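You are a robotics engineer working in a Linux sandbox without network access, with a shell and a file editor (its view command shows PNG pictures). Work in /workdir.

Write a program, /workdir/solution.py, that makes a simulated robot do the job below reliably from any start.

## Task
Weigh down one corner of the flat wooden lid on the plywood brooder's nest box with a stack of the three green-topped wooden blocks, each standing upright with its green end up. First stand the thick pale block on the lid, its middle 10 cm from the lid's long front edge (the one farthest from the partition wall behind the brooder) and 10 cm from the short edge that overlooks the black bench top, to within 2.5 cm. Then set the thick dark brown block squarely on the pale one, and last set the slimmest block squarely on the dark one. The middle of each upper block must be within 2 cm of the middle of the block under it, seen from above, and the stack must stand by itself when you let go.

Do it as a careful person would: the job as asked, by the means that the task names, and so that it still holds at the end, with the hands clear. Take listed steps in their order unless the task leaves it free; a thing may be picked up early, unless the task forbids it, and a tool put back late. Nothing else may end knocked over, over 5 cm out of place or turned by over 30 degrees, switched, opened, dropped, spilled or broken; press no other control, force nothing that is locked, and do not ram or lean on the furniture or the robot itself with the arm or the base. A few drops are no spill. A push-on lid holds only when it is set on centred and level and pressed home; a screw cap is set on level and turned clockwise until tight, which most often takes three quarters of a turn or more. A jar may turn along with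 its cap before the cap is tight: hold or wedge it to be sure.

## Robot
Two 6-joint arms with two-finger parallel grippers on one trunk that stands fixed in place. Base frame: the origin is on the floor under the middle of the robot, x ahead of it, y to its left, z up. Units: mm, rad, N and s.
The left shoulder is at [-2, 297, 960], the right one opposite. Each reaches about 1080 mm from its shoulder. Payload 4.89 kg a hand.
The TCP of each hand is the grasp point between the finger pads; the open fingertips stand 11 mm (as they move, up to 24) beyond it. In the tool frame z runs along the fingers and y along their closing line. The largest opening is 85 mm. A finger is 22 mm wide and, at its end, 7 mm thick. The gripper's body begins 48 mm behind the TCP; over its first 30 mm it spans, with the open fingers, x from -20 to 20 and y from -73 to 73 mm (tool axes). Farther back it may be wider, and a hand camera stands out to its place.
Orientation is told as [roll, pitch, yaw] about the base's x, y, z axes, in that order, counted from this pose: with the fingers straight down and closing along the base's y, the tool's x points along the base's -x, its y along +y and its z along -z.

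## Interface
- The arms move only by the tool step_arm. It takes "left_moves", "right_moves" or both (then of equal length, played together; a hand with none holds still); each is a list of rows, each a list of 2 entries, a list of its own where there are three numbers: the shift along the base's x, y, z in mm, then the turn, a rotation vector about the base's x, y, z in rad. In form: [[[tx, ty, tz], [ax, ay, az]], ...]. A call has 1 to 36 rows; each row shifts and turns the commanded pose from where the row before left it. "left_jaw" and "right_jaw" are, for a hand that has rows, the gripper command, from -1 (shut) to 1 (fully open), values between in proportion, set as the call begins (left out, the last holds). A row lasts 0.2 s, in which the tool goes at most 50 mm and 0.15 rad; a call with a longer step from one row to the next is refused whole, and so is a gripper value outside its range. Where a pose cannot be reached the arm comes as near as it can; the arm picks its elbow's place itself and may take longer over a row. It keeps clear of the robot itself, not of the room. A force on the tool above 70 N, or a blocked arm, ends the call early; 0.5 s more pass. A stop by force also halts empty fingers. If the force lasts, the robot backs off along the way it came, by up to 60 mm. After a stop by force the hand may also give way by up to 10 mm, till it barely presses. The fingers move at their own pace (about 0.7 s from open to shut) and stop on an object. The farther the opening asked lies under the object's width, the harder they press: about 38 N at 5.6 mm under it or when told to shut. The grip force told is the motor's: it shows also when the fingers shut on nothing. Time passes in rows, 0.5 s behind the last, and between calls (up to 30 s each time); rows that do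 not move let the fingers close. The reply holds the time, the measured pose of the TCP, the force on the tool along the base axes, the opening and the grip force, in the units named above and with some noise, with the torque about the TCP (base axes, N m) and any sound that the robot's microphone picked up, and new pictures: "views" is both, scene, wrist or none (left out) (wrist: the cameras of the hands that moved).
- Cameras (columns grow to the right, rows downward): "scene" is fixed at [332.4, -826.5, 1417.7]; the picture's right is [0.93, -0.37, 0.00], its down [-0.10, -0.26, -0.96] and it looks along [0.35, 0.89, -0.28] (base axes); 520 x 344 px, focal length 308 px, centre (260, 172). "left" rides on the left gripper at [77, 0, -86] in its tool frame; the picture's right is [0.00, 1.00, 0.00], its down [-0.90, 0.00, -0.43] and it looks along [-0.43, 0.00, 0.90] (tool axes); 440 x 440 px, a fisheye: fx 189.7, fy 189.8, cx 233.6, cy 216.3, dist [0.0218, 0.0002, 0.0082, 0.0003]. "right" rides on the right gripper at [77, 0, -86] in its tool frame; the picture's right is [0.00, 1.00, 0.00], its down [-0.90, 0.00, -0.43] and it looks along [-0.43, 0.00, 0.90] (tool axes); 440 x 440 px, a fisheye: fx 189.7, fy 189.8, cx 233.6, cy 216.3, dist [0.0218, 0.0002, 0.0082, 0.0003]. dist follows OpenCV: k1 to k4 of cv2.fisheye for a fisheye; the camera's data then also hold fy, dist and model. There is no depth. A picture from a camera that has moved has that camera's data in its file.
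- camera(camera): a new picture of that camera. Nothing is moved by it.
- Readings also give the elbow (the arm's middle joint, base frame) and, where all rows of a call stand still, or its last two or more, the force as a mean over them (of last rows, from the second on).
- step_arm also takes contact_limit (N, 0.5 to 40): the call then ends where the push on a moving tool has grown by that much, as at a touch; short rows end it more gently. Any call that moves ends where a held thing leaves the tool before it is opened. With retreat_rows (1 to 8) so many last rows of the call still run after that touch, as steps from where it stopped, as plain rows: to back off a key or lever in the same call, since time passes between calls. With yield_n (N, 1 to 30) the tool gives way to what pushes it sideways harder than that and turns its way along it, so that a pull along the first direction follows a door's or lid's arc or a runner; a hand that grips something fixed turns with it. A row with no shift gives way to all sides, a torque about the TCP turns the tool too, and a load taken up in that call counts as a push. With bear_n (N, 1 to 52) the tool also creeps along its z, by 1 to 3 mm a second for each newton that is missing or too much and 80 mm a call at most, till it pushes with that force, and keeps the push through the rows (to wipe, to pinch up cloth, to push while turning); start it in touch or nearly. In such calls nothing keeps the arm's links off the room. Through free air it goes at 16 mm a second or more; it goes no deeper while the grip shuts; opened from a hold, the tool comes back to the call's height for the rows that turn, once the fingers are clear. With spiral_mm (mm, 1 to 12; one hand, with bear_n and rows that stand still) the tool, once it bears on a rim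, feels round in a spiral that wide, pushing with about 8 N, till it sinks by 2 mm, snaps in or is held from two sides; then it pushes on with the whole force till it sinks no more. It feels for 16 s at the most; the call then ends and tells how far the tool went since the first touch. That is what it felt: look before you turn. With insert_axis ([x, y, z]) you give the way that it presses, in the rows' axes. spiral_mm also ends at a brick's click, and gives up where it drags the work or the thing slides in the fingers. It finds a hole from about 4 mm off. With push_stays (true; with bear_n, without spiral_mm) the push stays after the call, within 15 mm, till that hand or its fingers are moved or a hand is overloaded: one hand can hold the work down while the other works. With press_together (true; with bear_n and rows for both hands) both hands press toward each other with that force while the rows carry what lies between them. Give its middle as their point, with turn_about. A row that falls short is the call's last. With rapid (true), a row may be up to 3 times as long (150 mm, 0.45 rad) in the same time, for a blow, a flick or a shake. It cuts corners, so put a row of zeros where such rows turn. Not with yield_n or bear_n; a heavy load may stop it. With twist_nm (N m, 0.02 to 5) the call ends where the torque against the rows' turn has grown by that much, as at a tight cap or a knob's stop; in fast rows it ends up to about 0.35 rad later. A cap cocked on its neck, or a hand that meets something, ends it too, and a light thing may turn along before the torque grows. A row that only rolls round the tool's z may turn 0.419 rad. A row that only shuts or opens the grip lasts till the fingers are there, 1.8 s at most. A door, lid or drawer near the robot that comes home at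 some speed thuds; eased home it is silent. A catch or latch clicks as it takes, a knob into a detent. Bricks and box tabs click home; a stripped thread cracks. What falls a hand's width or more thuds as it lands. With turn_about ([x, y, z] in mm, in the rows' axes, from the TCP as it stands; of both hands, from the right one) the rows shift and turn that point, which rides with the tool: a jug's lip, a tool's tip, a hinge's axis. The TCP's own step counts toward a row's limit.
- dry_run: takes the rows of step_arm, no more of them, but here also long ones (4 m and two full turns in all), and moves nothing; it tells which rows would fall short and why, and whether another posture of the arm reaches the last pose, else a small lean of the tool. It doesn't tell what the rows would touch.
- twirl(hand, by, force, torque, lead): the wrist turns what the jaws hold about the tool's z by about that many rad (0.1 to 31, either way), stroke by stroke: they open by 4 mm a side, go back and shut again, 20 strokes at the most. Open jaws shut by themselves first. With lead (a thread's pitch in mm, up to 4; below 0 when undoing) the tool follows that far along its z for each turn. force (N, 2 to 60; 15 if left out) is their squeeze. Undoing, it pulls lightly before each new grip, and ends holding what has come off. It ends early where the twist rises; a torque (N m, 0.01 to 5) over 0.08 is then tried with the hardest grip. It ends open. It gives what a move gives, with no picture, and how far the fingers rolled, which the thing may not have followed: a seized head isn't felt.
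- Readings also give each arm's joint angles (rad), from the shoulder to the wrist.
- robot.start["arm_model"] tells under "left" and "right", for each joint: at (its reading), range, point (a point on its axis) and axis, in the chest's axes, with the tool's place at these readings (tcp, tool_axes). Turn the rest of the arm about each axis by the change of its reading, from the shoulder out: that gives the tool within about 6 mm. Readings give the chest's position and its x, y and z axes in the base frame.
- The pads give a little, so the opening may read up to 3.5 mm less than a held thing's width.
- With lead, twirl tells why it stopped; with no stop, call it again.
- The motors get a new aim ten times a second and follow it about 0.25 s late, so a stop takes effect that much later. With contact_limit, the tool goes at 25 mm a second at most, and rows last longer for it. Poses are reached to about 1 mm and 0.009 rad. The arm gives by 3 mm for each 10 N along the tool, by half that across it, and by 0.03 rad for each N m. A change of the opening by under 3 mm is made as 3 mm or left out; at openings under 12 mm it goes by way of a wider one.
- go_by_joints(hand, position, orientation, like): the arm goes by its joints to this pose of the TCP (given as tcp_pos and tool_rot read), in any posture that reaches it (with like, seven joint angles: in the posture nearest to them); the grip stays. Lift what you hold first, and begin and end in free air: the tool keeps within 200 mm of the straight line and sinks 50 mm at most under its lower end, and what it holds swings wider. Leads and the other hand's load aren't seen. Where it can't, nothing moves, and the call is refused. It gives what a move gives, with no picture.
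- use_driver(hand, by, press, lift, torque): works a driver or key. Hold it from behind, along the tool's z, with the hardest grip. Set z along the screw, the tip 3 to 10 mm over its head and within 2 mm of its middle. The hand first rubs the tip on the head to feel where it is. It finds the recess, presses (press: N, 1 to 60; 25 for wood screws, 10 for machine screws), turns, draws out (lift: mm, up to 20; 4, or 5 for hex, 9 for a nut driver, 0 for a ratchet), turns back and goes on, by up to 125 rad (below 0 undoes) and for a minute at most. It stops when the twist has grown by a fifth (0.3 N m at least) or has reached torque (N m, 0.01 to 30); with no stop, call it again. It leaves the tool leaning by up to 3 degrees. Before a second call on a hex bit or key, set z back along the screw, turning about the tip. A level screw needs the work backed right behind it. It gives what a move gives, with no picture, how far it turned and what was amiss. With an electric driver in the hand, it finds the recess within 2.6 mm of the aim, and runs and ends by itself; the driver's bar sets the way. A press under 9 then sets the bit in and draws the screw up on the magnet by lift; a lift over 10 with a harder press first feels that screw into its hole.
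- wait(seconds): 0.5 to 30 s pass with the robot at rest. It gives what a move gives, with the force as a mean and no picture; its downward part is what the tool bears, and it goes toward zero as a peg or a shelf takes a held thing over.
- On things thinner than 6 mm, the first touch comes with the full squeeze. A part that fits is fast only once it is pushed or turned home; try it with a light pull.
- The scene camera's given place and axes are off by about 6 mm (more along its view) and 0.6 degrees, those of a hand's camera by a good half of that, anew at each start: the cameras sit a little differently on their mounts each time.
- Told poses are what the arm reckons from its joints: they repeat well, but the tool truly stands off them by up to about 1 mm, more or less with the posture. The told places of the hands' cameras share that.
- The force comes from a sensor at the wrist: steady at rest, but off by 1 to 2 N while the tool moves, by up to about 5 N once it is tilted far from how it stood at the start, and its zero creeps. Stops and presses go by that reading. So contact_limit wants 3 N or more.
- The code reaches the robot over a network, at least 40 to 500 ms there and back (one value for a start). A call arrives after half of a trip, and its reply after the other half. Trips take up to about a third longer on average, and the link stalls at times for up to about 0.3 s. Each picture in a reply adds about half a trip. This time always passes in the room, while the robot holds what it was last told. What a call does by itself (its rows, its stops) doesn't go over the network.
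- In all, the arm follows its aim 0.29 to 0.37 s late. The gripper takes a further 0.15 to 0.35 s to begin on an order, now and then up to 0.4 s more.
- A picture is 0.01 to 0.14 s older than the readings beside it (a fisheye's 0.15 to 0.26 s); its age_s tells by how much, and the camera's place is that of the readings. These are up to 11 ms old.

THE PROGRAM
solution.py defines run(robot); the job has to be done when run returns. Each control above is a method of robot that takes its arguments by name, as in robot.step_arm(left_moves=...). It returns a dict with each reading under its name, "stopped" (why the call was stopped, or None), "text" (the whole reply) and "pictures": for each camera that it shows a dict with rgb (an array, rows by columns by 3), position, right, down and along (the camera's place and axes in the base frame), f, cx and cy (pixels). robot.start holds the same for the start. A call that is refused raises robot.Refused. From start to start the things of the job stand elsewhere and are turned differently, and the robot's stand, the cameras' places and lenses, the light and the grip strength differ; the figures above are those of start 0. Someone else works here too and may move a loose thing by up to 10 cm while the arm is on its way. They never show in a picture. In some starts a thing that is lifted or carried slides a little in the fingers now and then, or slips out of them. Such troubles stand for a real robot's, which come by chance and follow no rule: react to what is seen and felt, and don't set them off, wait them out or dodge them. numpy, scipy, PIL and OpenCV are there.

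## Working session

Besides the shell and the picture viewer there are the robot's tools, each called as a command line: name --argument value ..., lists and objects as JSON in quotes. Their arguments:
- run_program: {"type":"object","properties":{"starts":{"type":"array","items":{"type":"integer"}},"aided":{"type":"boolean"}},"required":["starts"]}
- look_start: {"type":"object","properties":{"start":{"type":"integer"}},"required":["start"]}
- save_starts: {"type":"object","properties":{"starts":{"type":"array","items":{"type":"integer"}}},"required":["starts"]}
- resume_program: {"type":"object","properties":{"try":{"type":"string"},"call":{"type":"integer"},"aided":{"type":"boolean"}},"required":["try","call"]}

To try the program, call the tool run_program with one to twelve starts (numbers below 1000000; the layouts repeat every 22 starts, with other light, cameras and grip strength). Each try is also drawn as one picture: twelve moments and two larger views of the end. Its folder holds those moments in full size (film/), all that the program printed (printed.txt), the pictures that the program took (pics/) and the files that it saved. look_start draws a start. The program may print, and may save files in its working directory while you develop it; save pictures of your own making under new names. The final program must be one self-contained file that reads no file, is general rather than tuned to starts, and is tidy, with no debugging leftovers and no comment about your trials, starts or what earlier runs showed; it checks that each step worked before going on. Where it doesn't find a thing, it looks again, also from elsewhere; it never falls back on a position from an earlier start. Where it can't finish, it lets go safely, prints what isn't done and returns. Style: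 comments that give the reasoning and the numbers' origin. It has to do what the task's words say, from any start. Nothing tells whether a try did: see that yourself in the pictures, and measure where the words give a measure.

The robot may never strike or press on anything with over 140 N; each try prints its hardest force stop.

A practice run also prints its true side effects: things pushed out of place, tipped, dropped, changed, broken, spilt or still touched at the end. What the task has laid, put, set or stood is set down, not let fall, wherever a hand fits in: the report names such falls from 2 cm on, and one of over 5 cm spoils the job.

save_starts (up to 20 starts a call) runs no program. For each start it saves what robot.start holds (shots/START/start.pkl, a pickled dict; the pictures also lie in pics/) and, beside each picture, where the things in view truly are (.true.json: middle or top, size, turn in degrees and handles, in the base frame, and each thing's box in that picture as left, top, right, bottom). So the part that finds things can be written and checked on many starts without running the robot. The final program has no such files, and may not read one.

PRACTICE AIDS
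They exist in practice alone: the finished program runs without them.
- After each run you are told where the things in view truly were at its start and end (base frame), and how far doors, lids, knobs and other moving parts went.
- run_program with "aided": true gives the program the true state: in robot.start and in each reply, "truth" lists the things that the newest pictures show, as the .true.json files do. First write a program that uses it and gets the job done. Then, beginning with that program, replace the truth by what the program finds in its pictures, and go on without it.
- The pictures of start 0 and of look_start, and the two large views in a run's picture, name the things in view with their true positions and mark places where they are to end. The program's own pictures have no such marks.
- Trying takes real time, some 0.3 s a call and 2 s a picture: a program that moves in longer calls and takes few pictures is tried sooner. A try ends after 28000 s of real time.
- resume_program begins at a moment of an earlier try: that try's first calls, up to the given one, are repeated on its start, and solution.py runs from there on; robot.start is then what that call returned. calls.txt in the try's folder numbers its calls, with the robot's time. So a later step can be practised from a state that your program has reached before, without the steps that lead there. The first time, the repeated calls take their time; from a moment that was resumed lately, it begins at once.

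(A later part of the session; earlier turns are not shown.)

View /workdir/v/scenes.png

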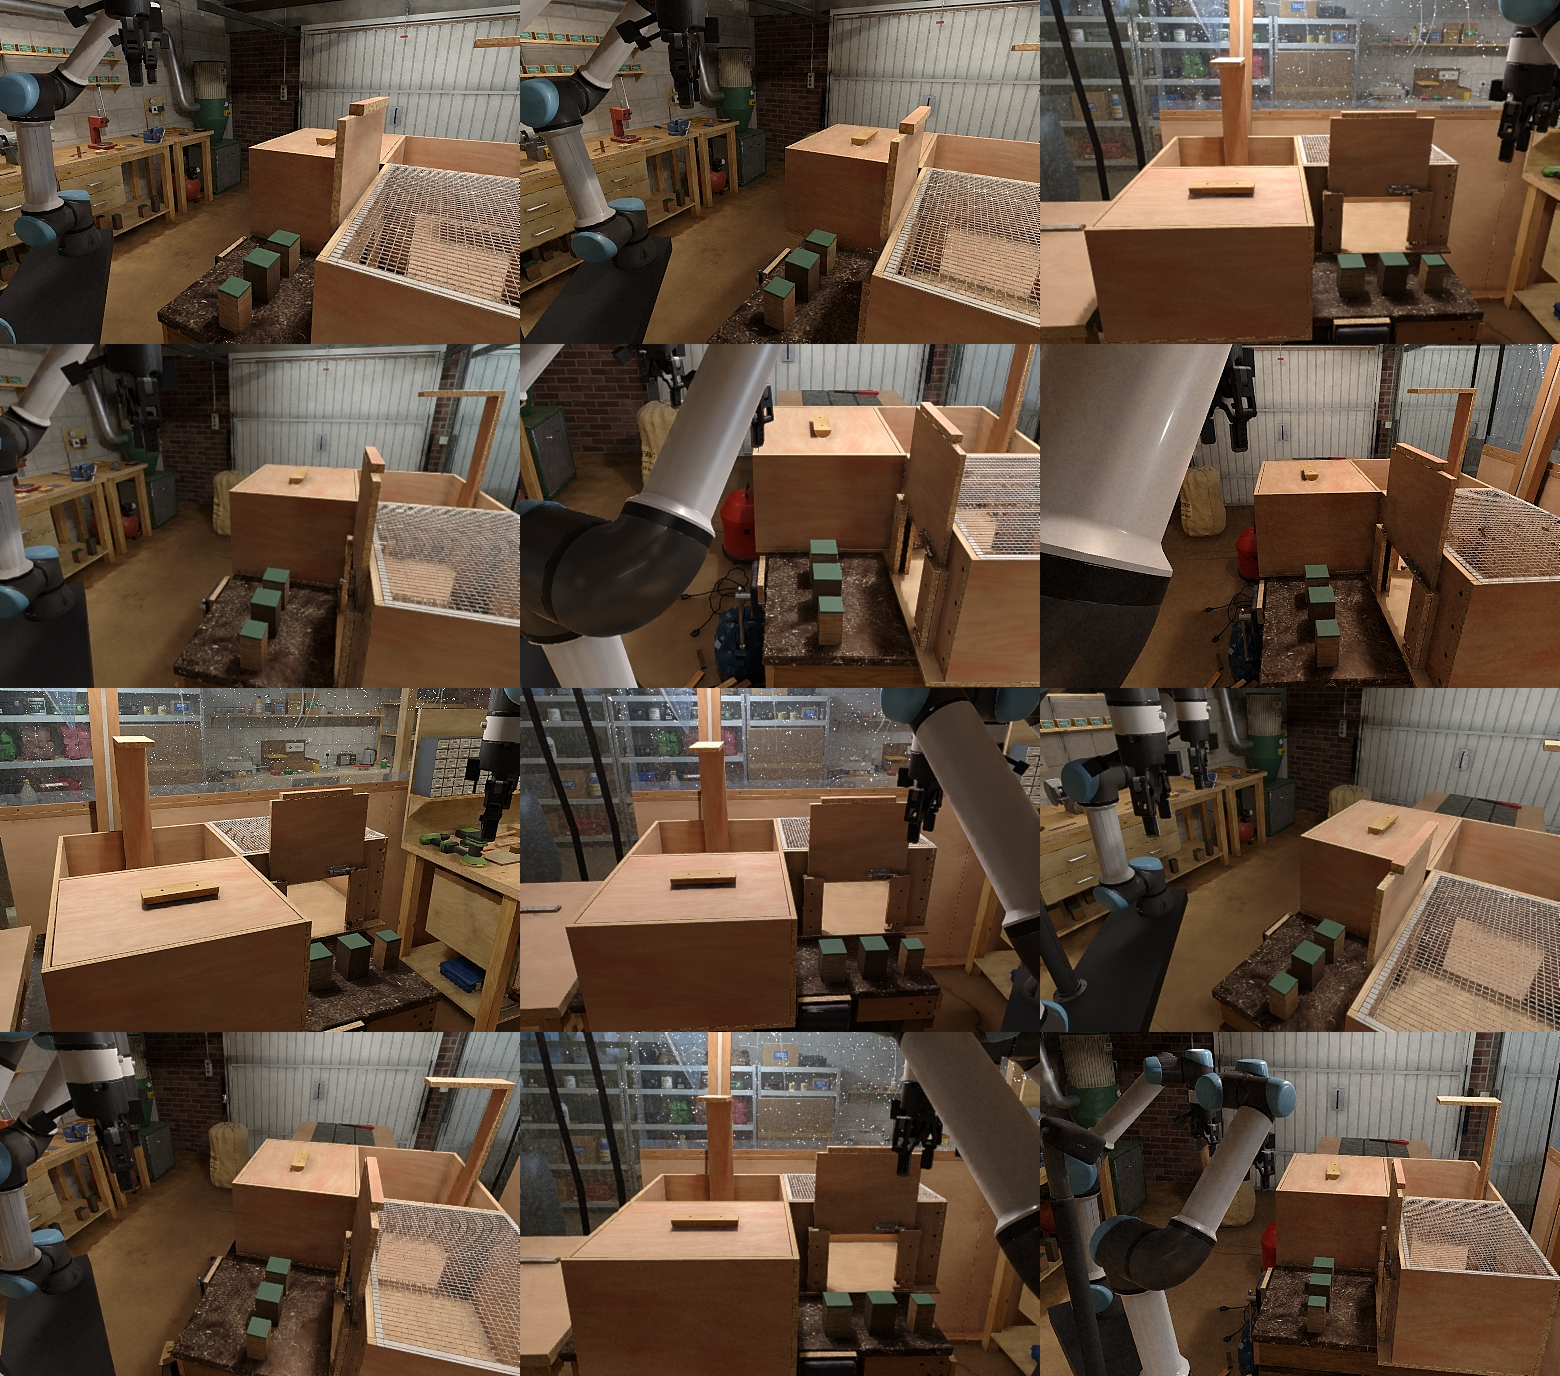

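View /workdir/v/s13.png

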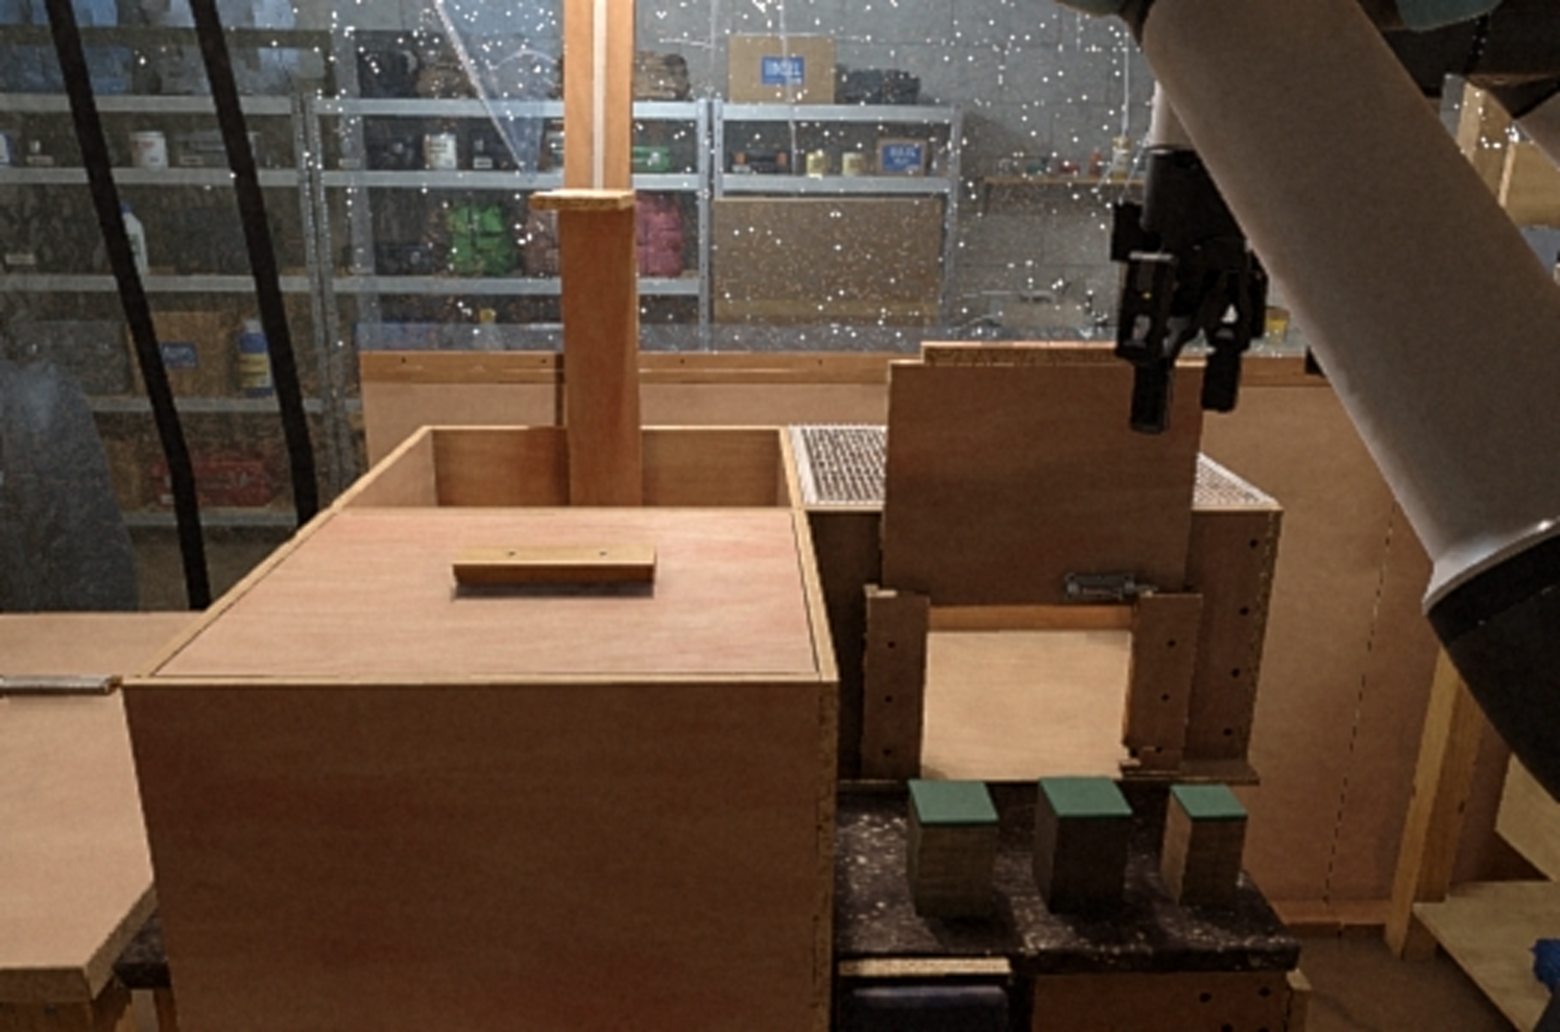

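View /workdir/v/h13.png

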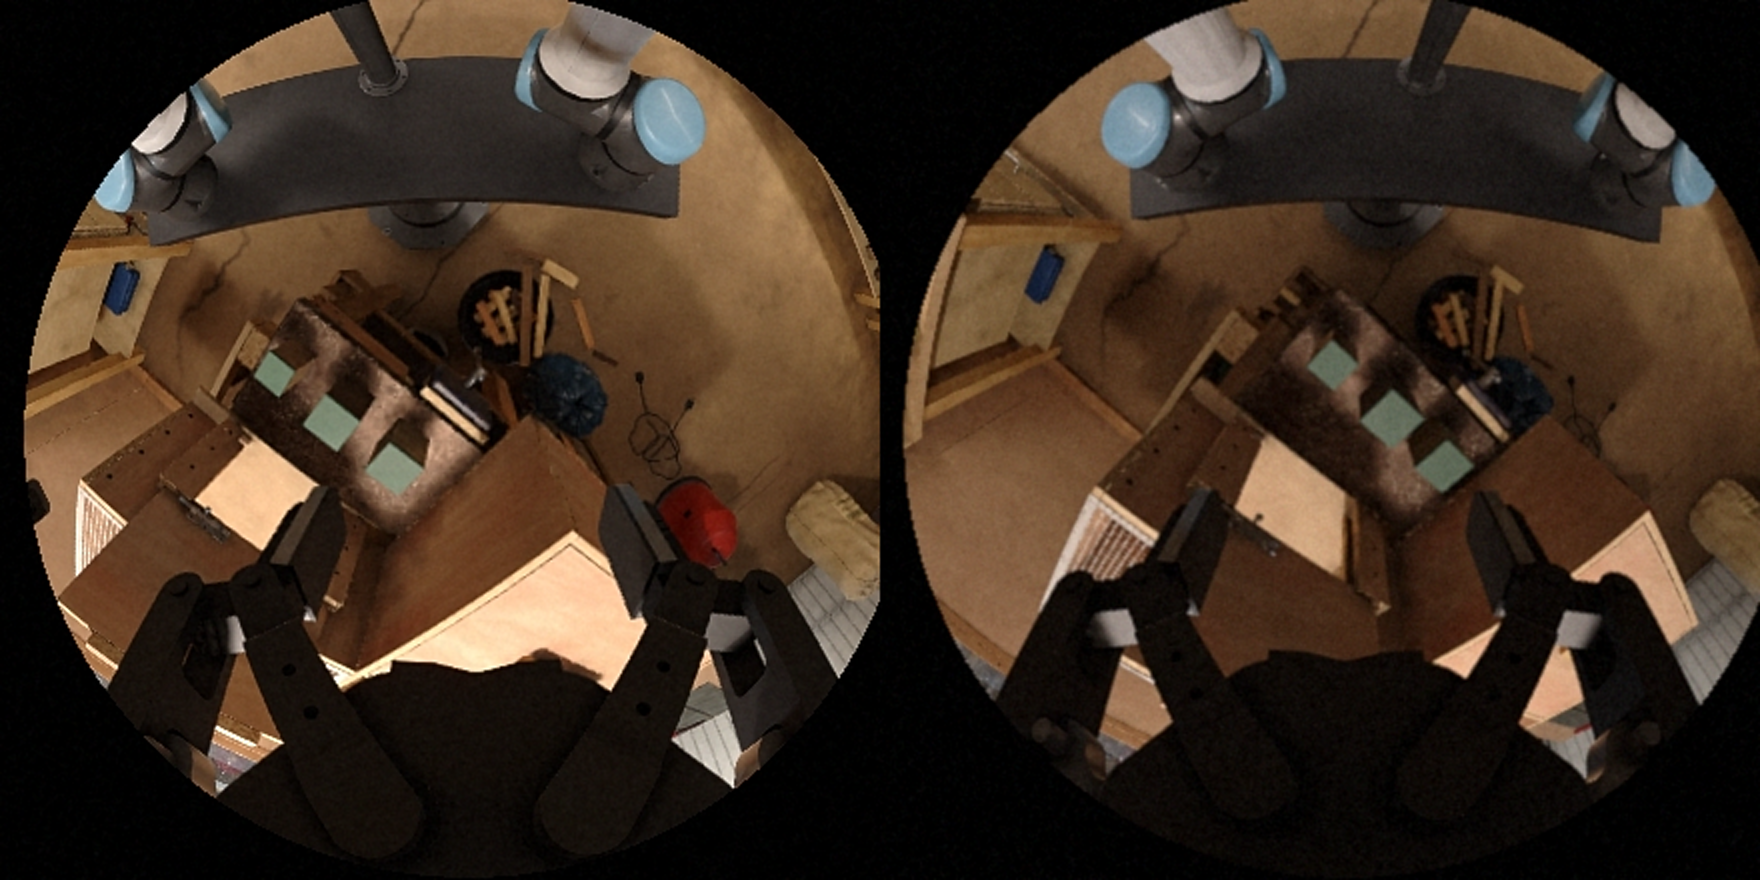

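save_starts --starts '[20,21,22,23,24,25,26,27,28,29,30,31,32,33,34,35,36,37,38,39]'

```text
shots/20: start.pkl, pics/000_scene.true.json, pics/000_right.true.json, pics/000_left.true.json
shots/21: start.pkl, pics/000_scene.true.json, pics/000_right.true.json, pics/000_left.true.json
shots/22: start.pkl, pics/000_scene.true.json, pics/000_right.true.json, pics/000_left.true.json
shots/23: start.pkl, pics/000_scene.true.json, pics/000_right.true.json, pics/000_left.true.json
shots/24: start.pkl, pics/000_scene.true.json, pics/000_right.true.json, pics/000_left.true.json
shots/25: start.pkl, pics/000_scene.true.json, pics/000_right.true.json, pics/000_left.true.json
shots/26: start.pkl, pics/000_scene.true.json, pics/000_right.true.json, pics/000_left.true.json
shots/27: start.pkl, pics/000_scene.true.json, pics/000_right.true.json, pics/000_left.true.json
shots/28: start.pkl, pics/000_scene.true.json, pics/000_right.true.json, pics/000_left.true.json
shots/29: start.pkl, pics/000_scene.true.json, pics/000_right.true.json, pics/000_left.true.json
shots/30: start.pkl, pics/000_scene.true.json, pics/000_right.true.json, pics/000_left.true.json
shots/31: start.pkl, pics/000_scene.true.json, pics/000_right.true.json, pics/000_left.true.json
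shots/32: start.pkl, pics/000_scene.true.json, pics/000_right.true.json, pics/000_left.true.json
shots/33: start.pkl, pics/000_scene.true.json, pics/000_right.true.json, pics/000_left.true.json
shots/34: start.pkl, pics/000_scene.true.json, pics/000_right.true.json, pics/000_left.true.json
shots/35: start.pkl, pics/000_scene.true.json, pics/000_right.true.json, pics/000_left.true.json
shots/36: start.pkl, pics/000_scene.true.json, pics/000_right.true.json, pics/000_left.true.json
shots/37: start.pkl, pics/000_scene.true.json, pics/000_right.true.json, pics/000_left.true.json
shots/38: start.pkl, pics/000_scene.true.json, pics/000_right.true.json, pics/000_left.true.json
shots/39: start.pkl, pics/000_scene.true.json, pics/000_right.true.json, pics/000_left.true.json
```

```bash
cd /workdir; mkdir -p dev; cat > dev/common.py <<'E'
import pickle,json,glob,numpy as np
def load(i):
    s=pickle.load(open(f'/workdir/shots/{i}/start.pkl','rb'))
    T={}
    for f in glob.glob(f'/workdir/shots/{i}/pics/*.true.json'):
        for t in json.load(open(f))['things']: T[t['name']]=t
    return s,T
def frame(T):
    l=T['nest box lid']
    d=np.array(T['beech turning blank']['centre'])-np.array(l['centre'])
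    a=np.arctan2(d[1],d[0])+np.arctan2(19.5,627)
    u=np.array([np.cos(a),np.sin(a),0]);v=np.array([-np.sin(a),np.cos(a),0])
    c=np.array(l['centre'])+237.5*u-198.5*v; c[2]=l['foot_top_z'][0]+16
    return c,u,v
E
cat > dev/reach.py <<'E'
from common import *
Z=np.array([0,0,1.])
def ext(p,z,s=1):
    C=p-242*z; B=np.array([60,420*s,960.]); d=C-B
    a=np.arctan2(d[1],d[0])+s*np.arcsin(134/np.hypot(*d[:2]))
    e=np.array([np.cos(a),np.sin(a),0]);w=np.cross(Z,e)
    n=np.cross(z,w);n/=np.linalg.norm(n)
    W=d-100*n
    return np.hypot(W@e,W[2])
for i in range(24):
    s,T=load(i);c,u,v=frame(T)
    loc=lambda p:np.round([(np.array(p)-c)@u,(np.array(p)-c)@v,p[2]-c[2]]).astype(int)
    g=c-100*u+100*v
    print(i,loc([60,420,960]),loc([60,-420,960]),[loc(T[k+' turning blank']['centre'])[:2].tolist() for k in('ash','walnut','beech')],
      [[int(ext(g+Z*h,np.sin(np.radians(t))*v-np.cos(np.radians(t))*Z)) for t in ts] for h,ts in((103+85+15,(50,60)),(211+75+15,(60,70,80)))])
E
cd dev; python3 reach.py
```

```text
0 [ 286 -624 -247] [ 814   29 -247] [[145, 180], [269, 180], [390, 179]] [[787, 750], [818, 784, 760]]
1 [ 321 -476 -247] [ 982   42 -247] [[145, 180], [270, 180], [390, 179]] [[728, 688], [763, 723, 693]]
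2 [ 364 -557 -243] [ 973   22 -243] [[145, 180], [270, 180], [389, 179]] [[785, 747], [816, 781, 758]]
3 [ 278 -597 -237] [ 864    5 -237] [[145, 180], [270, 180], [390, 179]] [[761, 723], [792, 757, 733]]
4 [ 235 -625 -240] [ 843  -46 -240] [[145, 180], [270, 179], [390, 179]] [[762, 724], [793, 758, 734]]
5 [ 303 -655 -237] [ 837   -7 -237] [[145, 180], [270, 179], [390, 179]] [[807, 771], [836, 804, 782]]
6 [ 252 -575 -236] [ 848   17 -236] [[144, 180], [269, 179], [390, 179]] [[737, 698], [769, 733, 707]]
7 [ 272 -586 -236] [ 926  -59 -236] [[145, 181], [270, 180], [391, 179]] [[751, 712], [782, 747, 722]]
8 [ 233 -611 -239] [ 881  -77 -239] [[144, 180], [270, 180], [390, 179]] [[752, 713], [784, 748, 723]]
9 [ 269 -520 -243] [ 824  110 -243] [[145, 180], [270, 179], [390, 179]] [[720, 680], [754, 716, 688]]
10 [ 270 -494 -235] [ 932   24 -235] [[145, 180], [270, 180], [390, 179]] [[702, 661], [737, 697, 668]]
11 [ 246 -604 -233] [ 878  -51 -233] [[145, 180], [270, 180], [391, 179]] [[748, 710], [780, 745, 720]]
12 [ 239 -678 -246] [ 808  -60 -246] [[145, 180], [270, 180], [390, 179]] [[801, 764], [831, 798, 775]]
13 [ 221 -480 -244] [ 840   87 -244] [[145, 180], [271, 180], [391, 179]] [[681, 639], [718, 676, 644]]
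14 [ 198 -601 -249] [ 854  -76 -249] [[145, 180], [270, 179], [390, 179]] [[740, 700], [772, 736, 709]]
15 [ 307 -524 -234] [ 872   97 -234] [[145, 180], [270, 180], [390, 179]] [[733, 694], [766, 729, 702]]
16 [ 268 -607 -246] [ 867  -18 -246] [[145, 180], [270, 180], [390, 179]] [[769, 731], [800, 765, 741]]
17 [ 205 -573 -236] [ 865  -54 -236] [[144, 181], [269, 180], [390, 179]] [[717, 677], [750, 713, 685]]
18 [ 334 -562 -239] [ 954    4 -239] [[145, 180], [270, 180], [389, 179]] [[769, 731], [801, 765, 742]]
19 [ 346 -618 -247] [ 895   18 -247] [[146, 180], [271, 179], [391, 179]] [[811, 775], [841, 808, 786]]
20 [ 303 -616 -237] [ 844   27 -237] [[145, 180], [270, 179], [390, 179]] [[783, 746], [813, 780, 757]]
21 [ 288 -581 -246] [ 884   11 -246] [[145, 181], [270, 179], [390, 179]] [[762, 724], [794, 759, 734]]
22 [ 285 -624 -234] [ 814   29 -234] [[145, 180], [270, 180], [390, 179]] [[778, 741], [808, 775, 752]]
23 [ 321 -476 -246] [ 982   42 -246] [[145, 180], [270, 180], [390, 179]] [[727, 687], [762, 722, 693]]
```

```bash
cd /workdir; cat > dev/explore_lib.py <<'E'
import numpy as np, pickle
from scipy.spatial.transform import Rotation as Rot
Z=np.array([0,0,1.]);R0=np.diag([-1.,1,-1])
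class Bot:
    def __init__(s,robot):
        s.r=robot;s.last=robot.start;s.T={};s.note(robot.start)
    def note(s,rep):
        if 'left_tcp_pos' in rep: s.last=rep
        tr=rep.get('truth')
        if tr:
            for t in (tr['things'] if isinstance(tr,dict) else tr): s.T[t['name']]=t
        return rep
    def pose(s,h):
        return np.array(s.last[h+'_tcp_pos']),Rot.from_euler('xyz',s.last[h+'_tool_rot']).as_matrix()@R0
    def move(s,h,p,R=None,step=40,jaw=None,**k):
        p0,Q=s.pose(h)
        rv=Rot.from_matrix((Q if R is None else R)@Q.T).as_rotvec();d=p-p0
        n=int(max(1,np.ceil(np.linalg.norm(d)/step),np.ceil(np.linalg.norm(rv)/.12)))
        k[h+'_moves']=[[(d/n).tolist(),(rv/n).tolist()]]*n
        if jaw is not None:k[h+'_jaw']=jaw
        rep=s.note(s.r.step_arm(**k))
        print(h,'t',rep['t'],'err',np.round(s.pose(h)[0]-p,1),rep['stopped'],'F',rep[h+'_wrist_force'],rep[h+'_wrist_torque'],'open',rep[h+'_opening'],rep[h+'_grasp_force'],rep[h+'_joint angles'])
        return rep
    def pic(s,c):
        return s.note(s.r.camera(camera=c))
def tool(n,t):
    t=np.radians(t);z=np.sin(t)*n-np.cos(t)*Z;y=np.cross(Z,n)
    return np.column_stack([np.cross(y,z),y,z])
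def frame(T):
    l=T['nest box lid']
    d=np.array(T['beech turning blank']['centre'])-np.array(l['centre'])
    a=np.arctan2(d[1],d[0])+np.arctan2(19.5,627)
    u=np.array([np.cos(a),np.sin(a),0]);v=np.array([-np.sin(a),np.cos(a),0])
    c=np.array(l['centre'])+237.5*u-198.5*v; c[2]=l['foot_top_z'][0]+16
    return c,u,v
E
cat dev/explore_lib.py > solution.py; cat >> solution.py <<'E'
def run(robot):
    b=Bot(robot);c,u,v=frame(b.T)
    P=lambda a,bb,h:c+a*u+bb*v+h*Z
    r=b.move('left',P(60,-120,260),tool(v,30));print(r['text'],r.keys())
    b.move('right',P(330,120,430),tool(-u,70))
    r=b.pic('right');print(r['text'],r.keys())
    b.pic('left')
    b.move('left',P(-100,-20,200),tool(v,60));b.pic('left')
    top=0
    for name,t in(('ash',55),('walnut',60),('beech',70)):
        B=b.T[name+' turning blank'];h=B['size'][2]
        g=np.array(B['centre']);g[2]=B['foot_top_z'][1]-20
        R=tool(v,t);gu=(g-c)@u
        b.move('left',P(gu,-20,150),R)
        b.move('left',g-70*v+110*Z,R);b.pic('left')
        b.move('left',g-70*R[:,2],R);b.pic('left')
        b.move('left',g,R,contact_limit=8,step=10)
        b.move('left',g,R,jaw=-1);b.pic('left');b.pic('right');b.pic('scene')
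        q=g.copy();q[2]=c[2]+h+30
        b.move('left',q-60*v,R)
        G=P(-100,100,top+h-20)
        b.move('left',G+200*u+15*Z,R);b.pic('left')
        b.move('left',G+15*Z,R);b.pic('left');b.pic('right')
        r=b.move('left',G-10*Z,R,contact_limit=5,step=2);print(r['text'])
        p=b.pose('left')[0]
        b.move('left',p,R,jaw=1)
        b.move('left',p-100*v,R,step=25);b.pic('left');b.pic('right')
        top+=h
    r=robot.dry_run(left_moves=[[[0,0,100],[0,0,0]]]*3);print(r)
E
```

```text
(no output)
```

run_program --starts '[19]' --aided true

```text
start 19: the program ran to its end; ended at 106 s after 70 calls; force stops 0; side effects: walnut turning blank tipped; beech turning blank was dropped, not set down; walnut turning blank was dropped, not set down; picture: runs/003_start19/film.png
truly, at the start (base frame, mm): ash turning blank middle [733.0, -53.0, 936.0], turned -139.0 degrees; nest box lid middle [1035.0, 184.0, 1210.0], turned -139.0 degrees; walnut turning blank middle [638.0, -134.0, 938.0], turned -139.0 degrees; beech turning blank middle [547.0, -212.0, 935.0], turned -139.0 degrees
truly, at the end (base frame, mm): ash turning blank middle [814.0, -57.0, 936.0], turned -131.0 degrees; nest box lid middle [1035.0, 184.0, 1210.0], turned -139.0 degrees; walnut turning blank middle [849.0, 53.0, 1239.0], turned -140.0 degrees; beech turning blank middle [866.0, 168.0, 1254.0], turned -139.0 degrees
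truly, parts that move: vice jaw slides from 0 (shut) to 100 (open) mm: 96 at the start, 96 to 96 on the way, 96 at the end; brooder door bolt slides from 0 (shut) to 22 (open) mm: 0 at the start, 0 to 0 on the way, 0 at the end; brooder door slides from 0 (shut) to 250 (open) mm: 199.4 at the start, 199.4 to 199.4 on the way, 199.4 at the end
one F [-1.2, -2.9, -3.5] [0.03, -0.22, 0.35] open 58.0 38.3 [0.145, 0.293, 0.0, 0.908, 2.318, 0.902, -0.295]
left t 95.8 err [ 0.5 -0.6 -0.5] None F [-0.8, -3.4, -3.3] [0.08, -0.18, 0.37] open 58.0 37.5 [-0.084, 0.717, 0.0, 0.229, 1.97, 0.703, -0.431]
left t 100.2 err [ 0.3 -0.6  0.2] None F [-0.8, -2.5, -3.4] [0.03, -0.19, 0.3] open 58.0 37.7 [-0.082, 0.634, 0.0, 0.443, 2.086, 0.71, -0.445]
t: 100.2
left_tcp_pos: [866.9, 168.0, 1489.2]
left_tool_rot: [0.0, -1.216, -0.859]
left_wrist_force: [-0.8, -2.5, -3.4]
left_wrist_torque: [0.03, -0.19, 0.3]
left_opening: 58.0
left_grasp_force: 37.7
left_joint angles: [-0.082, 0.634, 0.0, 0.443, 2.086, 0.71, -0.445]
left_elbow: [311.0, 433.9, 1303.0]
right_tcp_pos: [554.9, -127.3, 1636.6]
right_tool_rot: [0.007, -1.22, 0.701]
right_wrist_force: [-3.8, 1.9, 1.2]
right_wrist_torque: [-0.21, -0.06, -0.47]
right_opening: 85.3
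right_grasp_force: 0.2
right_joint angles: [0.033, -0.051, 0.0, 0.946, 2.026, 0.942, -0.267]
right_elbow: [38.0, -414.1, 1384.0]
left joints allow a turn about the tool's z of: [2.618, -3.491]
chest position: [0.2, -0.2, 959.9]
chest axes: [[1.0, 0.0, -0.0001], [0.0, 1.0, 0.0], [0.0001, 0.0, 1.0]]
left t 103.0 err [-0.2 -0.1  0. ] None F [-0.6, -2.8, -0.7] [0.11, -0.13, 0.31] open 85.3 0.0 [-0.08, 0.623, 0.0, 0.468, 2.117, 0.717, -0.433]
left t 104.7 err [ 0.4  0.4 -0.8] None F [-0.2, -3.1, -1.8] [0.02, -0.21, 0.3] open 85.3 0.1 [-0.222, 0.354, 0.0, 0.874, 2.152, 0.588, -0.559]
{'stopped': None, 'text': 'left hand would fall short: row 2, 3 (row 2: joint 3 at its end (1 is at the shoulder); short by 98.0 mm and 0.0 rad; no clear posture reaches the last pose from here)', 'left hand would fall short': 'row 2, 3 (row 2: joint 3 at its end (1 is at the shoulder); short by 98.0 mm and 0.0 rad; no clear posture reaches the last pose from here)', 'truth': [{'name': 'ash turning blank', 'centre': [814.0, -57.0, 936.0], 'size': [72.0, 72.0, 103.0], 'yaw': -131.0, 'tilt': 0, 'foot_top_z': [884.0, 988.0]}, {'name': 'nest box lid', 'centre': [1035.0, 184.0, 1210.0], 'size': [475.0, 397.0, 39.0], 'yaw': -139.0, 'tilt': 0, 'foot_top_z': [1191.0, 1230.0], 'handles': [[1012.0, 175.0, 1221.0]]}, {'name': 'walnut turning blank', 'centre': [849.0, 53.0, 1239.0], 'size': [70.0, 70.0, 108.0], 'yaw': -140.0, 'tilt': 90, 'foot_top_z': [1204.0, 1274.0]}, {'name': 'beech turning blank', 'centre': [866.0, 168.0, 1254.0], 'size': [54.0, 54.0, 101.0], 'yaw': -139.0, 'tilt': 0, 'foot_top_z': [1204.0, 1305.0]}], 'pictures': {}}
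```

```bash
cd /workdir/runs/003_start19; ls . pics film; grep -E "^(left|right) t" printed.txt; cat calls.txt | head -40; sed -n 1,45p printed.txt | cut -c1-400
```

```text
.:
calls.txt
film
film.png
pics
printed.txt
solution.py

film:
00_0s.png
01_12s.png
02_20s.png
03_30s.png
04_42s.png
05_50s.png
06_59s.png
07_66s.png
08_83s.png
09_92s.png
10_100s.png
11_106s.png

pics:
000_left.json
000_left.png
000_right.json
000_right.png
000_scene.json
000_scene.png
004_right.json
004_right.png
005_left.json
005_left.png
007_left.json
007_left.png
011_left.json
011_left.png
013_left.json
013_left.png
017_left.json
017_left.png
018_right.json
018_right.png
019_scene.json
019_scene.png
022_left.json
022_left.png
025_left.json
025_left.png
026_right.json
026_right.png
031_left.json
031_left.png
032_right.json
032_right.png
036_left.json
036_left.png
038_left.json
038_left.png
042_left.json
042_left.png
043_right.json
043_right.png
044_scene.json
044_scene.png
048_left.json
048_left.png
050_left.json
050_left.png
051_right.json
051_right.png
056_left.json
056_left.png
057_right.json
057_right.png
061_left.json
061_left.png
063_left.json
063_left.png
067_left.json
067_left.png
068_right.json
068_right.png
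069_scene.json
069_scene.png
073_left.json
073_left.png
075_left.json
075_left.png
076_right.json
076_right.png
081_left.json
081_left.png
082_right.json
082_right.png
left t 2.6 err [-0.4  0.6  0.6] None F [-0.6, -1.3, 0.1] [0.16, -0.07, 0.11] open 85.3 0.1 [-0.079, 0.169, 0.0, 0.653, 1.15, 1.159, -0.869]
right t 6.0 err [-0.   0.6 -0.2] None F [-4.0, 1.4, 1.4] [-0.18, -0.05, -0.43] open 85.3 0.0 [0.033, -0.051, 0.0, 0.944, 2.023, 0.944, -0.269]
left t 8.9 err [ 0.2 -0.2 -0.6] None F [-1.1, -2.1, -1.5] [0.03, -0.21, 0.26] open 85.3 0.0 [-0.227, 0.281, 0.0, 1.044, 2.009, 0.691, -0.759]
left t 11.7 err [-0.3 -0.6 -0.3] None F [-1.2, -3.2, -0.7] [0.22, -0.16, 0.34] open 85.3 0.0 [0.093, -0.08, 0.0, 1.548, 2.271, 0.972, -0.501]
left t 14.2 err [0.6 0.4 0.8] None F [-0.8, -2.7, -0.4] [0.2, -0.12, 0.26] open 85.3 0.0 [0.257, 0.379, 0.0, 1.766, 3.007, 1.086, -0.382]
left t 16.1 err [ 0.2 -0.7 -0.6] None F [0.3, -2.4, -0.6] [0.17, -0.05, 0.14] open 85.3 0.0 [0.271, 0.508, 0.0, 1.794, 3.173, 1.098, -0.358]
left t 20.3 err [-0.5  0.5  0.4] None F [-2.1, -1.5, -0.5] [0.13, -0.24, 0.32] open 85.3 0.0 [0.323, 0.668, 0.0, 1.639, 3.19, 1.145, -0.328]
left t 22.1 err [ 0.1 -0.1 -0.8] None F [-0.8, -2.3, -0.8] [0.15, -0.14, 0.25] open 0.0 32.0 [0.323, 0.674, 0.0, 1.637, 3.203, 1.138, -0.332]
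left t 26.3 err [ 0.4 -0.1  0.4] None F [-0.9, -3.3, -0.8] [0.23, -0.16, 0.33] open 0.0 32.0 [0.267, 0.251, 0.0, 1.239, 2.356, 1.096, -0.37]
left t 27.6 err [ 0.1 -0.3  0.6] None F [-0.7, -3.3, -0.9] [0.22, -0.17, 0.32] open 0.0 31.9 [0.18, 0.239, 0.0, 1.339, 2.416, 1.028, -0.436]
left t 30.2 err [-0.3  0.4  0. ] None F [-1.2, -3.0, -0.2] [0.25, -0.15, 0.34] open 0.0 32.2 [-0.049, 0.508, 0.0, 0.946, 2.176, 0.867, -0.625]
left t 34.6 err [-0.1  0.5  0.4] None F [-0.1, -2.9, -0.7] [0.22, -0.08, 0.24] open 0.0 31.8 [-0.047, 0.501, 0.0, 1.019, 2.244, 0.876, -0.627]
left t 36.5 err [ 0.1  0.1 -0.4] None F [-1.0, -3.1, -0.8] [0.21, -0.16, 0.33] open 85.3 0.0 [-0.049, 0.501, 0.0, 1.019, 2.244, 0.869, -0.637]
left t 38.2 err [-0.4  0.  -0.1] None F [-1.1, -3.1, -1.1] [0.2, -0.2, 0.34] open 85.3 0.0 [-0.18, 0.295, 0.0, 1.293, 2.218, 0.787, -0.77]
left t 42.1 err [ 0.  -0.3  0.3] None F [-0.7, -3.1, -0.8] [0.19, -0.14, 0.3] open 85.3 0.1 [0.321, -0.178, 0.0, 1.7, 2.494, 1.11, -0.293]
left t 44.6 err [0.3 0.1 0.2] None F [-0.8, -2.6, -0.9] [0.14, -0.15, 0.29] open 85.3 0.1 [0.456, 0.347, 0.0, 1.894, 3.26, 1.227, -0.206]
left t 46.4 err [-0.4  0.2  0.3] None F [-0.5, -2.8, -0.5] [0.18, -0.11, 0.26] open 85.3 0.2 [0.459, 0.489, 0.0, 1.92, 3.419, 1.222, -0.208]
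left t 50.5 err [ 0.5 -0.2 -0.5] None F [-0.5, -2.9, -0.9] [0.15, -0.15, 0.28] open 85.3 0.0 [0.503, 0.658, 0.0, 1.74, 3.414, 1.267, -0.178]
left t 52.7 err [-0.3  0.2  1.4] None F [0.5, -0.4, 1.9] [0.08, -0.12, 0.25] open 69.8 39.8 [0.506, 0.653, 0.0, 1.742, 3.414, 1.274, -0.183]
left t 56.9 err [ 0.4 -0.9 -0.5] None F [-1.0, -2.5, -4.1] [0.15, -0.16, 0.28] open 69.5 38.1 [0.464, 0.169, 0.0, 1.395, 2.573, 1.23, -0.211]
left t 58.9 err [-0.4  0.4 -0.1] None F [-0.5, -3.0, -3.5] [0.23, -0.07, 0.27] open 69.5 38.0 [0.166, 0.248, 0.0, 1.115, 2.293, 0.984, -0.389]
left t 61.7 err [ 0.1 -0.6 -0.1] None F [-0.6, -3.3, -4.2] [0.18, -0.13, 0.31] open 69.5 37.8 [-0.061, 0.571, 0.0, 0.623, 1.998, 0.81, -0.583]
left t 66.1 err [ 1.1 -0.3 -0.2] None F [-0.7, -3.0, -3.9] [0.2, -0.11, 0.31] open 69.5 37.8 [-0.061, 0.543, 0.0, 0.735, 2.082, 0.808, -0.583]
left t 67.9 err [-0.5  0.2  0.1] None F [-0.7, -3.2, -0.4] [0.23, -0.1, 0.33] open 85.3 0.1 [-0.061, 0.536, 0.0, 0.754, 2.11, 0.815, -0.571]
left t 69.8 err [-0.6  0.3  0.4] None F [-0.6, -2.9, -0.9] [0.15, -0.15, 0.31] open 85.3 0.2 [-0.194, 0.311, 0.0, 1.054, 2.075, 0.724, -0.724]
left t 74.3 err [ 0.4 -0.2 -0.1] None F [-0.4, -3.3, -1.5] [0.07, -0.17, 0.32] open 85.3 0.1 [0.613, -0.183, 0.0, 1.831, 2.854, 1.342, -0.082]
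left t 76.8 err [ 0.3 -0.7  0.3] None F [-0.4, -3.3, -1.4] [0.06, -0.15, 0.33] open 85.3 0.0 [0.675, 0.431, 0.0, 1.946, 3.602, 1.393, -0.063]
left t 78.9 err [-0.4  0.8 -0.2] None F [-1.0, -3.0, -1.1] [0.1, -0.17, 0.37] open 85.3 0.0 [0.679, 0.607, 0.0, 1.97, 3.794, 1.405, -0.065]
left t 83.0 err [-0.4 -0.1 -0.4] None F [-0.7, -3.0, -1.0] [0.08, -0.14, 0.33] open 85.3 0.1 [0.702, 0.75, 0.0, 1.763, 3.728, 1.426, -0.056]
left t 85.2 err [0.5 0.  0.3] None F [-0.6, -2.7, -0.8] [0.09, -0.12, 0.29] open 58.0 38.0 [0.698, 0.752, 0.0, 1.761, 3.733, 1.419, -0.049]
left t 89.5 err [-0.8 -0.1 -0.1] None F [-0.1, -3.3, -3.5] [0.05, -0.17, 0.28] open 58.0 38.4 [0.682, 0.164, 0.0, 1.538, 2.916, 1.407, -0.061]
left t 92.2 err [-0.3 -0.2  1. ] None F [-1.2, -2.9, -3.5] [0.03, -0.22, 0.35] open 58.0 38.3 [0.145, 0.293, 0.0, 0.908, 2.318, 0.902, -0.295]
left t 95.8 err [ 0.5 -0.6 -0.5] None F [-0.8, -3.4, -3.3] [0.08, -0.18, 0.37] open 58.0 37.5 [-0.084, 0.717, 0.0, 0.229, 1.97, 0.703, -0.431]
left t 100.2 err [ 0.3 -0.6  0.2] None F [-0.8, -2.5, -3.4] [0.03, -0.19, 0.3] open 58.0 37.7 [-0.082, 0.634, 0.0, 0.443, 2.086, 0.71, -0.445]
left t 103.0 err [-0.2 -0.1  0. ] None F [-0.6, -2.8, -0.7] [0.11, -0.13, 0.31] open 85.3 0.0 [-0.08, 0.623, 0.0, 0.468, 2.117, 0.717, -0.433]
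left t 104.7 err [ 0.4  0.4 -0.8] None F [-0.2, -3.1, -1.8] [0.02, -0.21, 0.3] open 85.3 0.1 [-0.222, 0.354, 0.0, 0.874, 2.152, 0.588, -0.559]
1 2.6 s step_arm
2 6.0 s step_arm
3 6.2 s camera
4 6.7 s camera
5 8.9 s step_arm
6 9.2 s camera
7 11.7 s step_arm
8 14.2 s step_arm
9 14.6 s camera
10 16.1 s step_arm
11 16.4 s camera
12 20.3 s step_arm
13 22.1 s step_arm
14 22.4 s camera
15 22.8 s camera
16 23.2 s camera
17 26.3 s step_arm
18 27.6 s step_arm
19 27.9 s camera
20 30.2 s step_arm
21 30.5 s camera
22 30.9 s camera
23 34.6 s step_arm
24 36.5 s step_arm
25 38.2 s step_arm
26 38.5 s camera
27 38.9 s camera
28 42.1 s step_arm
29 44.6 s step_arm
30 44.9 s camera
31 46.4 s step_arm
32 46.6 s camera
33 50.5 s step_arm
34 52.7 s step_arm
35 53.0 s camera
36 53.4 s camera
37 53.8 s camera
38 56.9 s step_arm
39 58.9 s step_arm
40 59.3 s camera
left t 2.6 err [-0.4  0.6  0.6] None F [-0.6, -1.3, 0.1] [0.16, -0.07, 0.11] open 85.3 0.1 [-0.079, 0.169, 0.0, 0.653, 1.15, 1.159, -0.869]
t: 2.6
left_tcp_pos: [601.2, 231.0, 1467.6]
left_tool_rot: [0.0, -0.52, -0.859]
left_wrist_force: [-0.6, -1.3, 0.1]
left_wrist_torque: [0.16, -0.07, 0.11]
left_opening: 85.3
left_grasp_force: 0.1
left_joint angles: [-0.079, 0.169, 0.0, 0.653, 1.15, 1.159, -0.869]
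left_elbow: [131.9, 419.0, 1379.0]
right_tcp_pos: [337.7, -191.1, 1418.4]
right_tool_rot: [0.0, 0.002, 0.0]
right_wrist_force: [0.3, 0.1, -0.1]
right_wrist_torque: [-0.02, 0.06, -0.01]
right_opening: 85.3
right_grasp_force: 0.1
right_joint angles: [0.307, -0.099, 0.0, 0.883, 0.782, 1.571, 0.309]
right_elbow: [18.0, -426.1, 1382.9]
left joints allow a turn about the tool's z of: [2.094, -3.84]
chest position: [0.0, -0.2, 959.9]
chest axes: [[1.0, 0.0, 0.0002], [0.0, 1.0, 0.0001], [-0.0002, -0.0001, 1.0]] dict_keys(['stopped', 'text', 't', 'left_tcp_pos', 'left_tool_rot', 'left_wrist_force', 'left_wrist_torque', 'left_opening', 'left_grasp_force', 'left_joint angles', 'left_elbow', 'right_tcp_pos', 'right_tool_rot', 'right_wrist_force', 'right_wrist_torque', 'right_opening', 'right_grasp_force', 'right_joint angles', 'rig
right t 6.0 err [-0.   0.6 -0.2] None F [-4.0, 1.4, 1.4] [-0.18, -0.05, -0.43] open 85.3 0.0 [0.033, -0.051, 0.0, 0.944, 2.023, 0.944, -0.269]
taken dict_keys(['stopped', 'text', 'taken', 'truth', 'pictures'])
left t 8.9 err [ 0.2 -0.2 -0.6] None F [-1.1, -2.1, -1.5] [0.03, -0.21, 0.26] open 85.3 0.0 [-0.227, 0.281, 0.0, 1.044, 2.009, 0.691, -0.759]
left t 11.7 err [-0.3 -0.6 -0.3] None F [-1.2, -3.2, -0.7] [0.22, -0.16, 0.34] open 85.3 0.0 [0.093, -0.08, 0.0, 1.548, 2.271, 0.972, -0.501]
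left t 14.2 err [0.6 0.4 0.8] None F [-0.8, -2.7, -0.4] [0.2, -0.12, 0.26] open 85.3 0.0 [0.257, 0.379, 0.0, 1.766, 3.007, 1.086, -0.382]
left t 16.1 err [ 0.2 -0.7 -0.6] None F [0.3, -2.4, -0.6] [0.17, -0.05, 0.14] open 85.3 0.0 [0.271, 0.508, 0.0, 1.794, 3.173, 1.098, -0.358]
left t 20.3 err [-0.5  0.5  0.4] None F [-2.1, -1.5, -0.5] [0.13, -0.24, 0.32] open 85.3 0.0 [0.323, 0.668, 0.0, 1.639, 3.19, 1.145, -0.328]
left t 22.1 err [ 0.1 -0.1 -0.8] None F [-0.8, -2.3, -0.8] [0.15, -0.14, 0.25] open 0.0 32.0 [0.323, 0.674, 0.0, 1.637, 3.203, 1.138, -0.332]
left t 26.3 err [ 0.4 -0.1  0.4] None F [-0.9, -3.3, -0.8] [0.23, -0.16, 0.33] open 0.0 32.0 [0.267, 0.251, 0.0, 1.239, 2.356, 1.096, -0.37]
left t 27.6 err [ 0.1 -0.3  0.6] None F [-0.7, -3.3, -0.9] [0.22, -0.17, 0.32] open 0.0 31.9 [0.18, 0.239, 0.0, 1.339, 2.416, 1.028, -0.436]
left t 30.2 err [-0.3  0.4  0. ] None F [-1.2, -3.0, -0.2] [0.25, -0.15, 0.34] open 0.0 32.2 [-0.049, 0.508, 0.0, 0.946, 2.176, 0.867, -0.625]
left t 34.6 err [-0.1  0.5  0.4] None F [-0.1, -2.9, -0.7] [0.22, -0.08, 0.24] open 0.0 31.8 [-0.047, 0.501, 0.0, 1.019, 2.244, 0.876, -0.627]
t: 34.6
left_tcp_pos: [866.5, 169.1, 1280.4]
left_tool_rot: [0.004, -0.958, -0.855]
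left_wrist_force: [-0.1, -2.9, -0.7]
left_wrist_torque: [0.22, -0.08, 0.24]
left_opening: 0.0
left_grasp_force: 31.8
left_joint angles: [-0.047, 0.501, 0.0, 1.019, 2.244, 0.876, -0.627]
left_elbow: [264.0, 423.1, 1332.9]
right_tcp_pos: [554.8, -127.4, 1636.7]
right_tool_rot: [0.007, -1.22, 0.701]
right_wrist_force: [-4.4, 1.3, 1.3]
```

View /workdir/runs/003_start19/film.png

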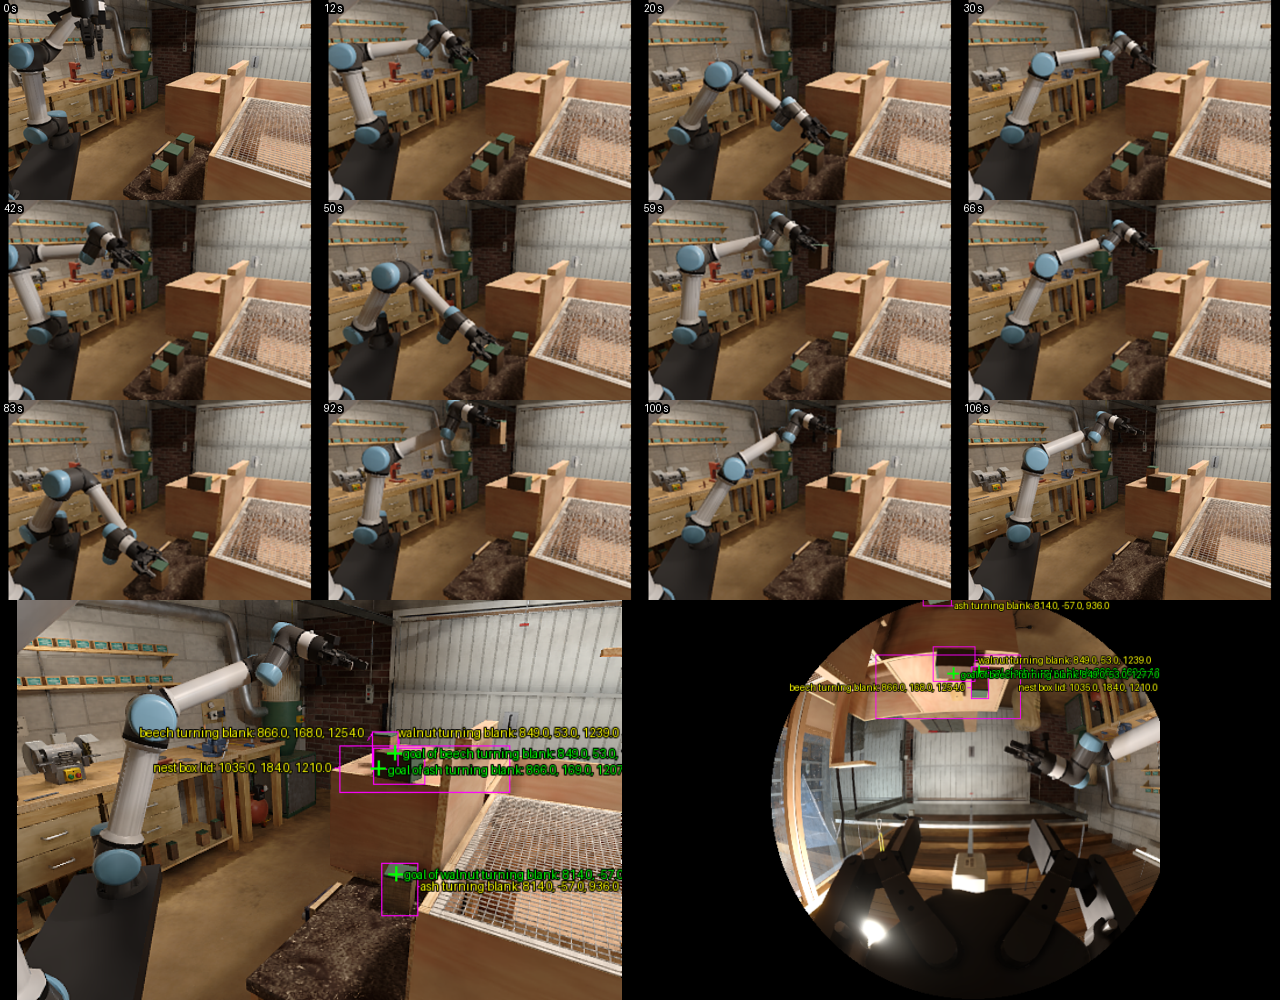

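```bash
cd /workdir; cat > dev/mont.py <<'E'
import sys,cv2,numpy as np,glob,os
out,cols,scale=sys.argv[1],int(sys.argv[2]),float(sys.argv[3])
ims=[]
for f in sys.argv[4:]:
    im=cv2.imread(f);im=cv2.resize(im,None,fx=scale,fy=scale,interpolation=cv2.INTER_CUBIC)
    cv2.putText(im,os.path.basename(f),(4,16),0,.5,(0,255,255),1);ims.append(im)
H=max(i.shape[0] for i in ims);W=max(i.shape[1] for i in ims)
rows=-(-len(ims)//cols);M=np.zeros((H*rows,W*cols,3),np.uint8)
for k,i in enumerate(ims):M[k//cols*H:k//cols*H+i.shape[0],k%cols*W:k%cols*W+i.shape[1]]=i
cv2.imwrite(out,M)
E
cd runs/003_start19/pics; python3 /workdir/dev/mont.py /workdir/v/m1.png 4 1 005_left.png 007_left.png 011_left.png 013_left.png 017_left.png 036_left.png 038_left.png 042_left.png 050_left.png 061_left.png 063_left.png 067_left.png 073_left.png 075_left.png 081_left.png 076_right.png
python3 -c "
import cv2,numpy as np
a=cv2.imread('069_scene.png')[150:344,130:330];b=cv2.imread('076_right.png')[60:254,200:400]
g=lambda i:(255*(cv2.resize(i,None,fx=4.5,fy=4.5,interpolation=cv2.INTER_CUBIC)/255.)**.6).astype(np.uint8)
cv2.imwrite('/workdir/v/m2.png',np.hstack([g(a),g(b)]))"
```

```text
(no output)
```

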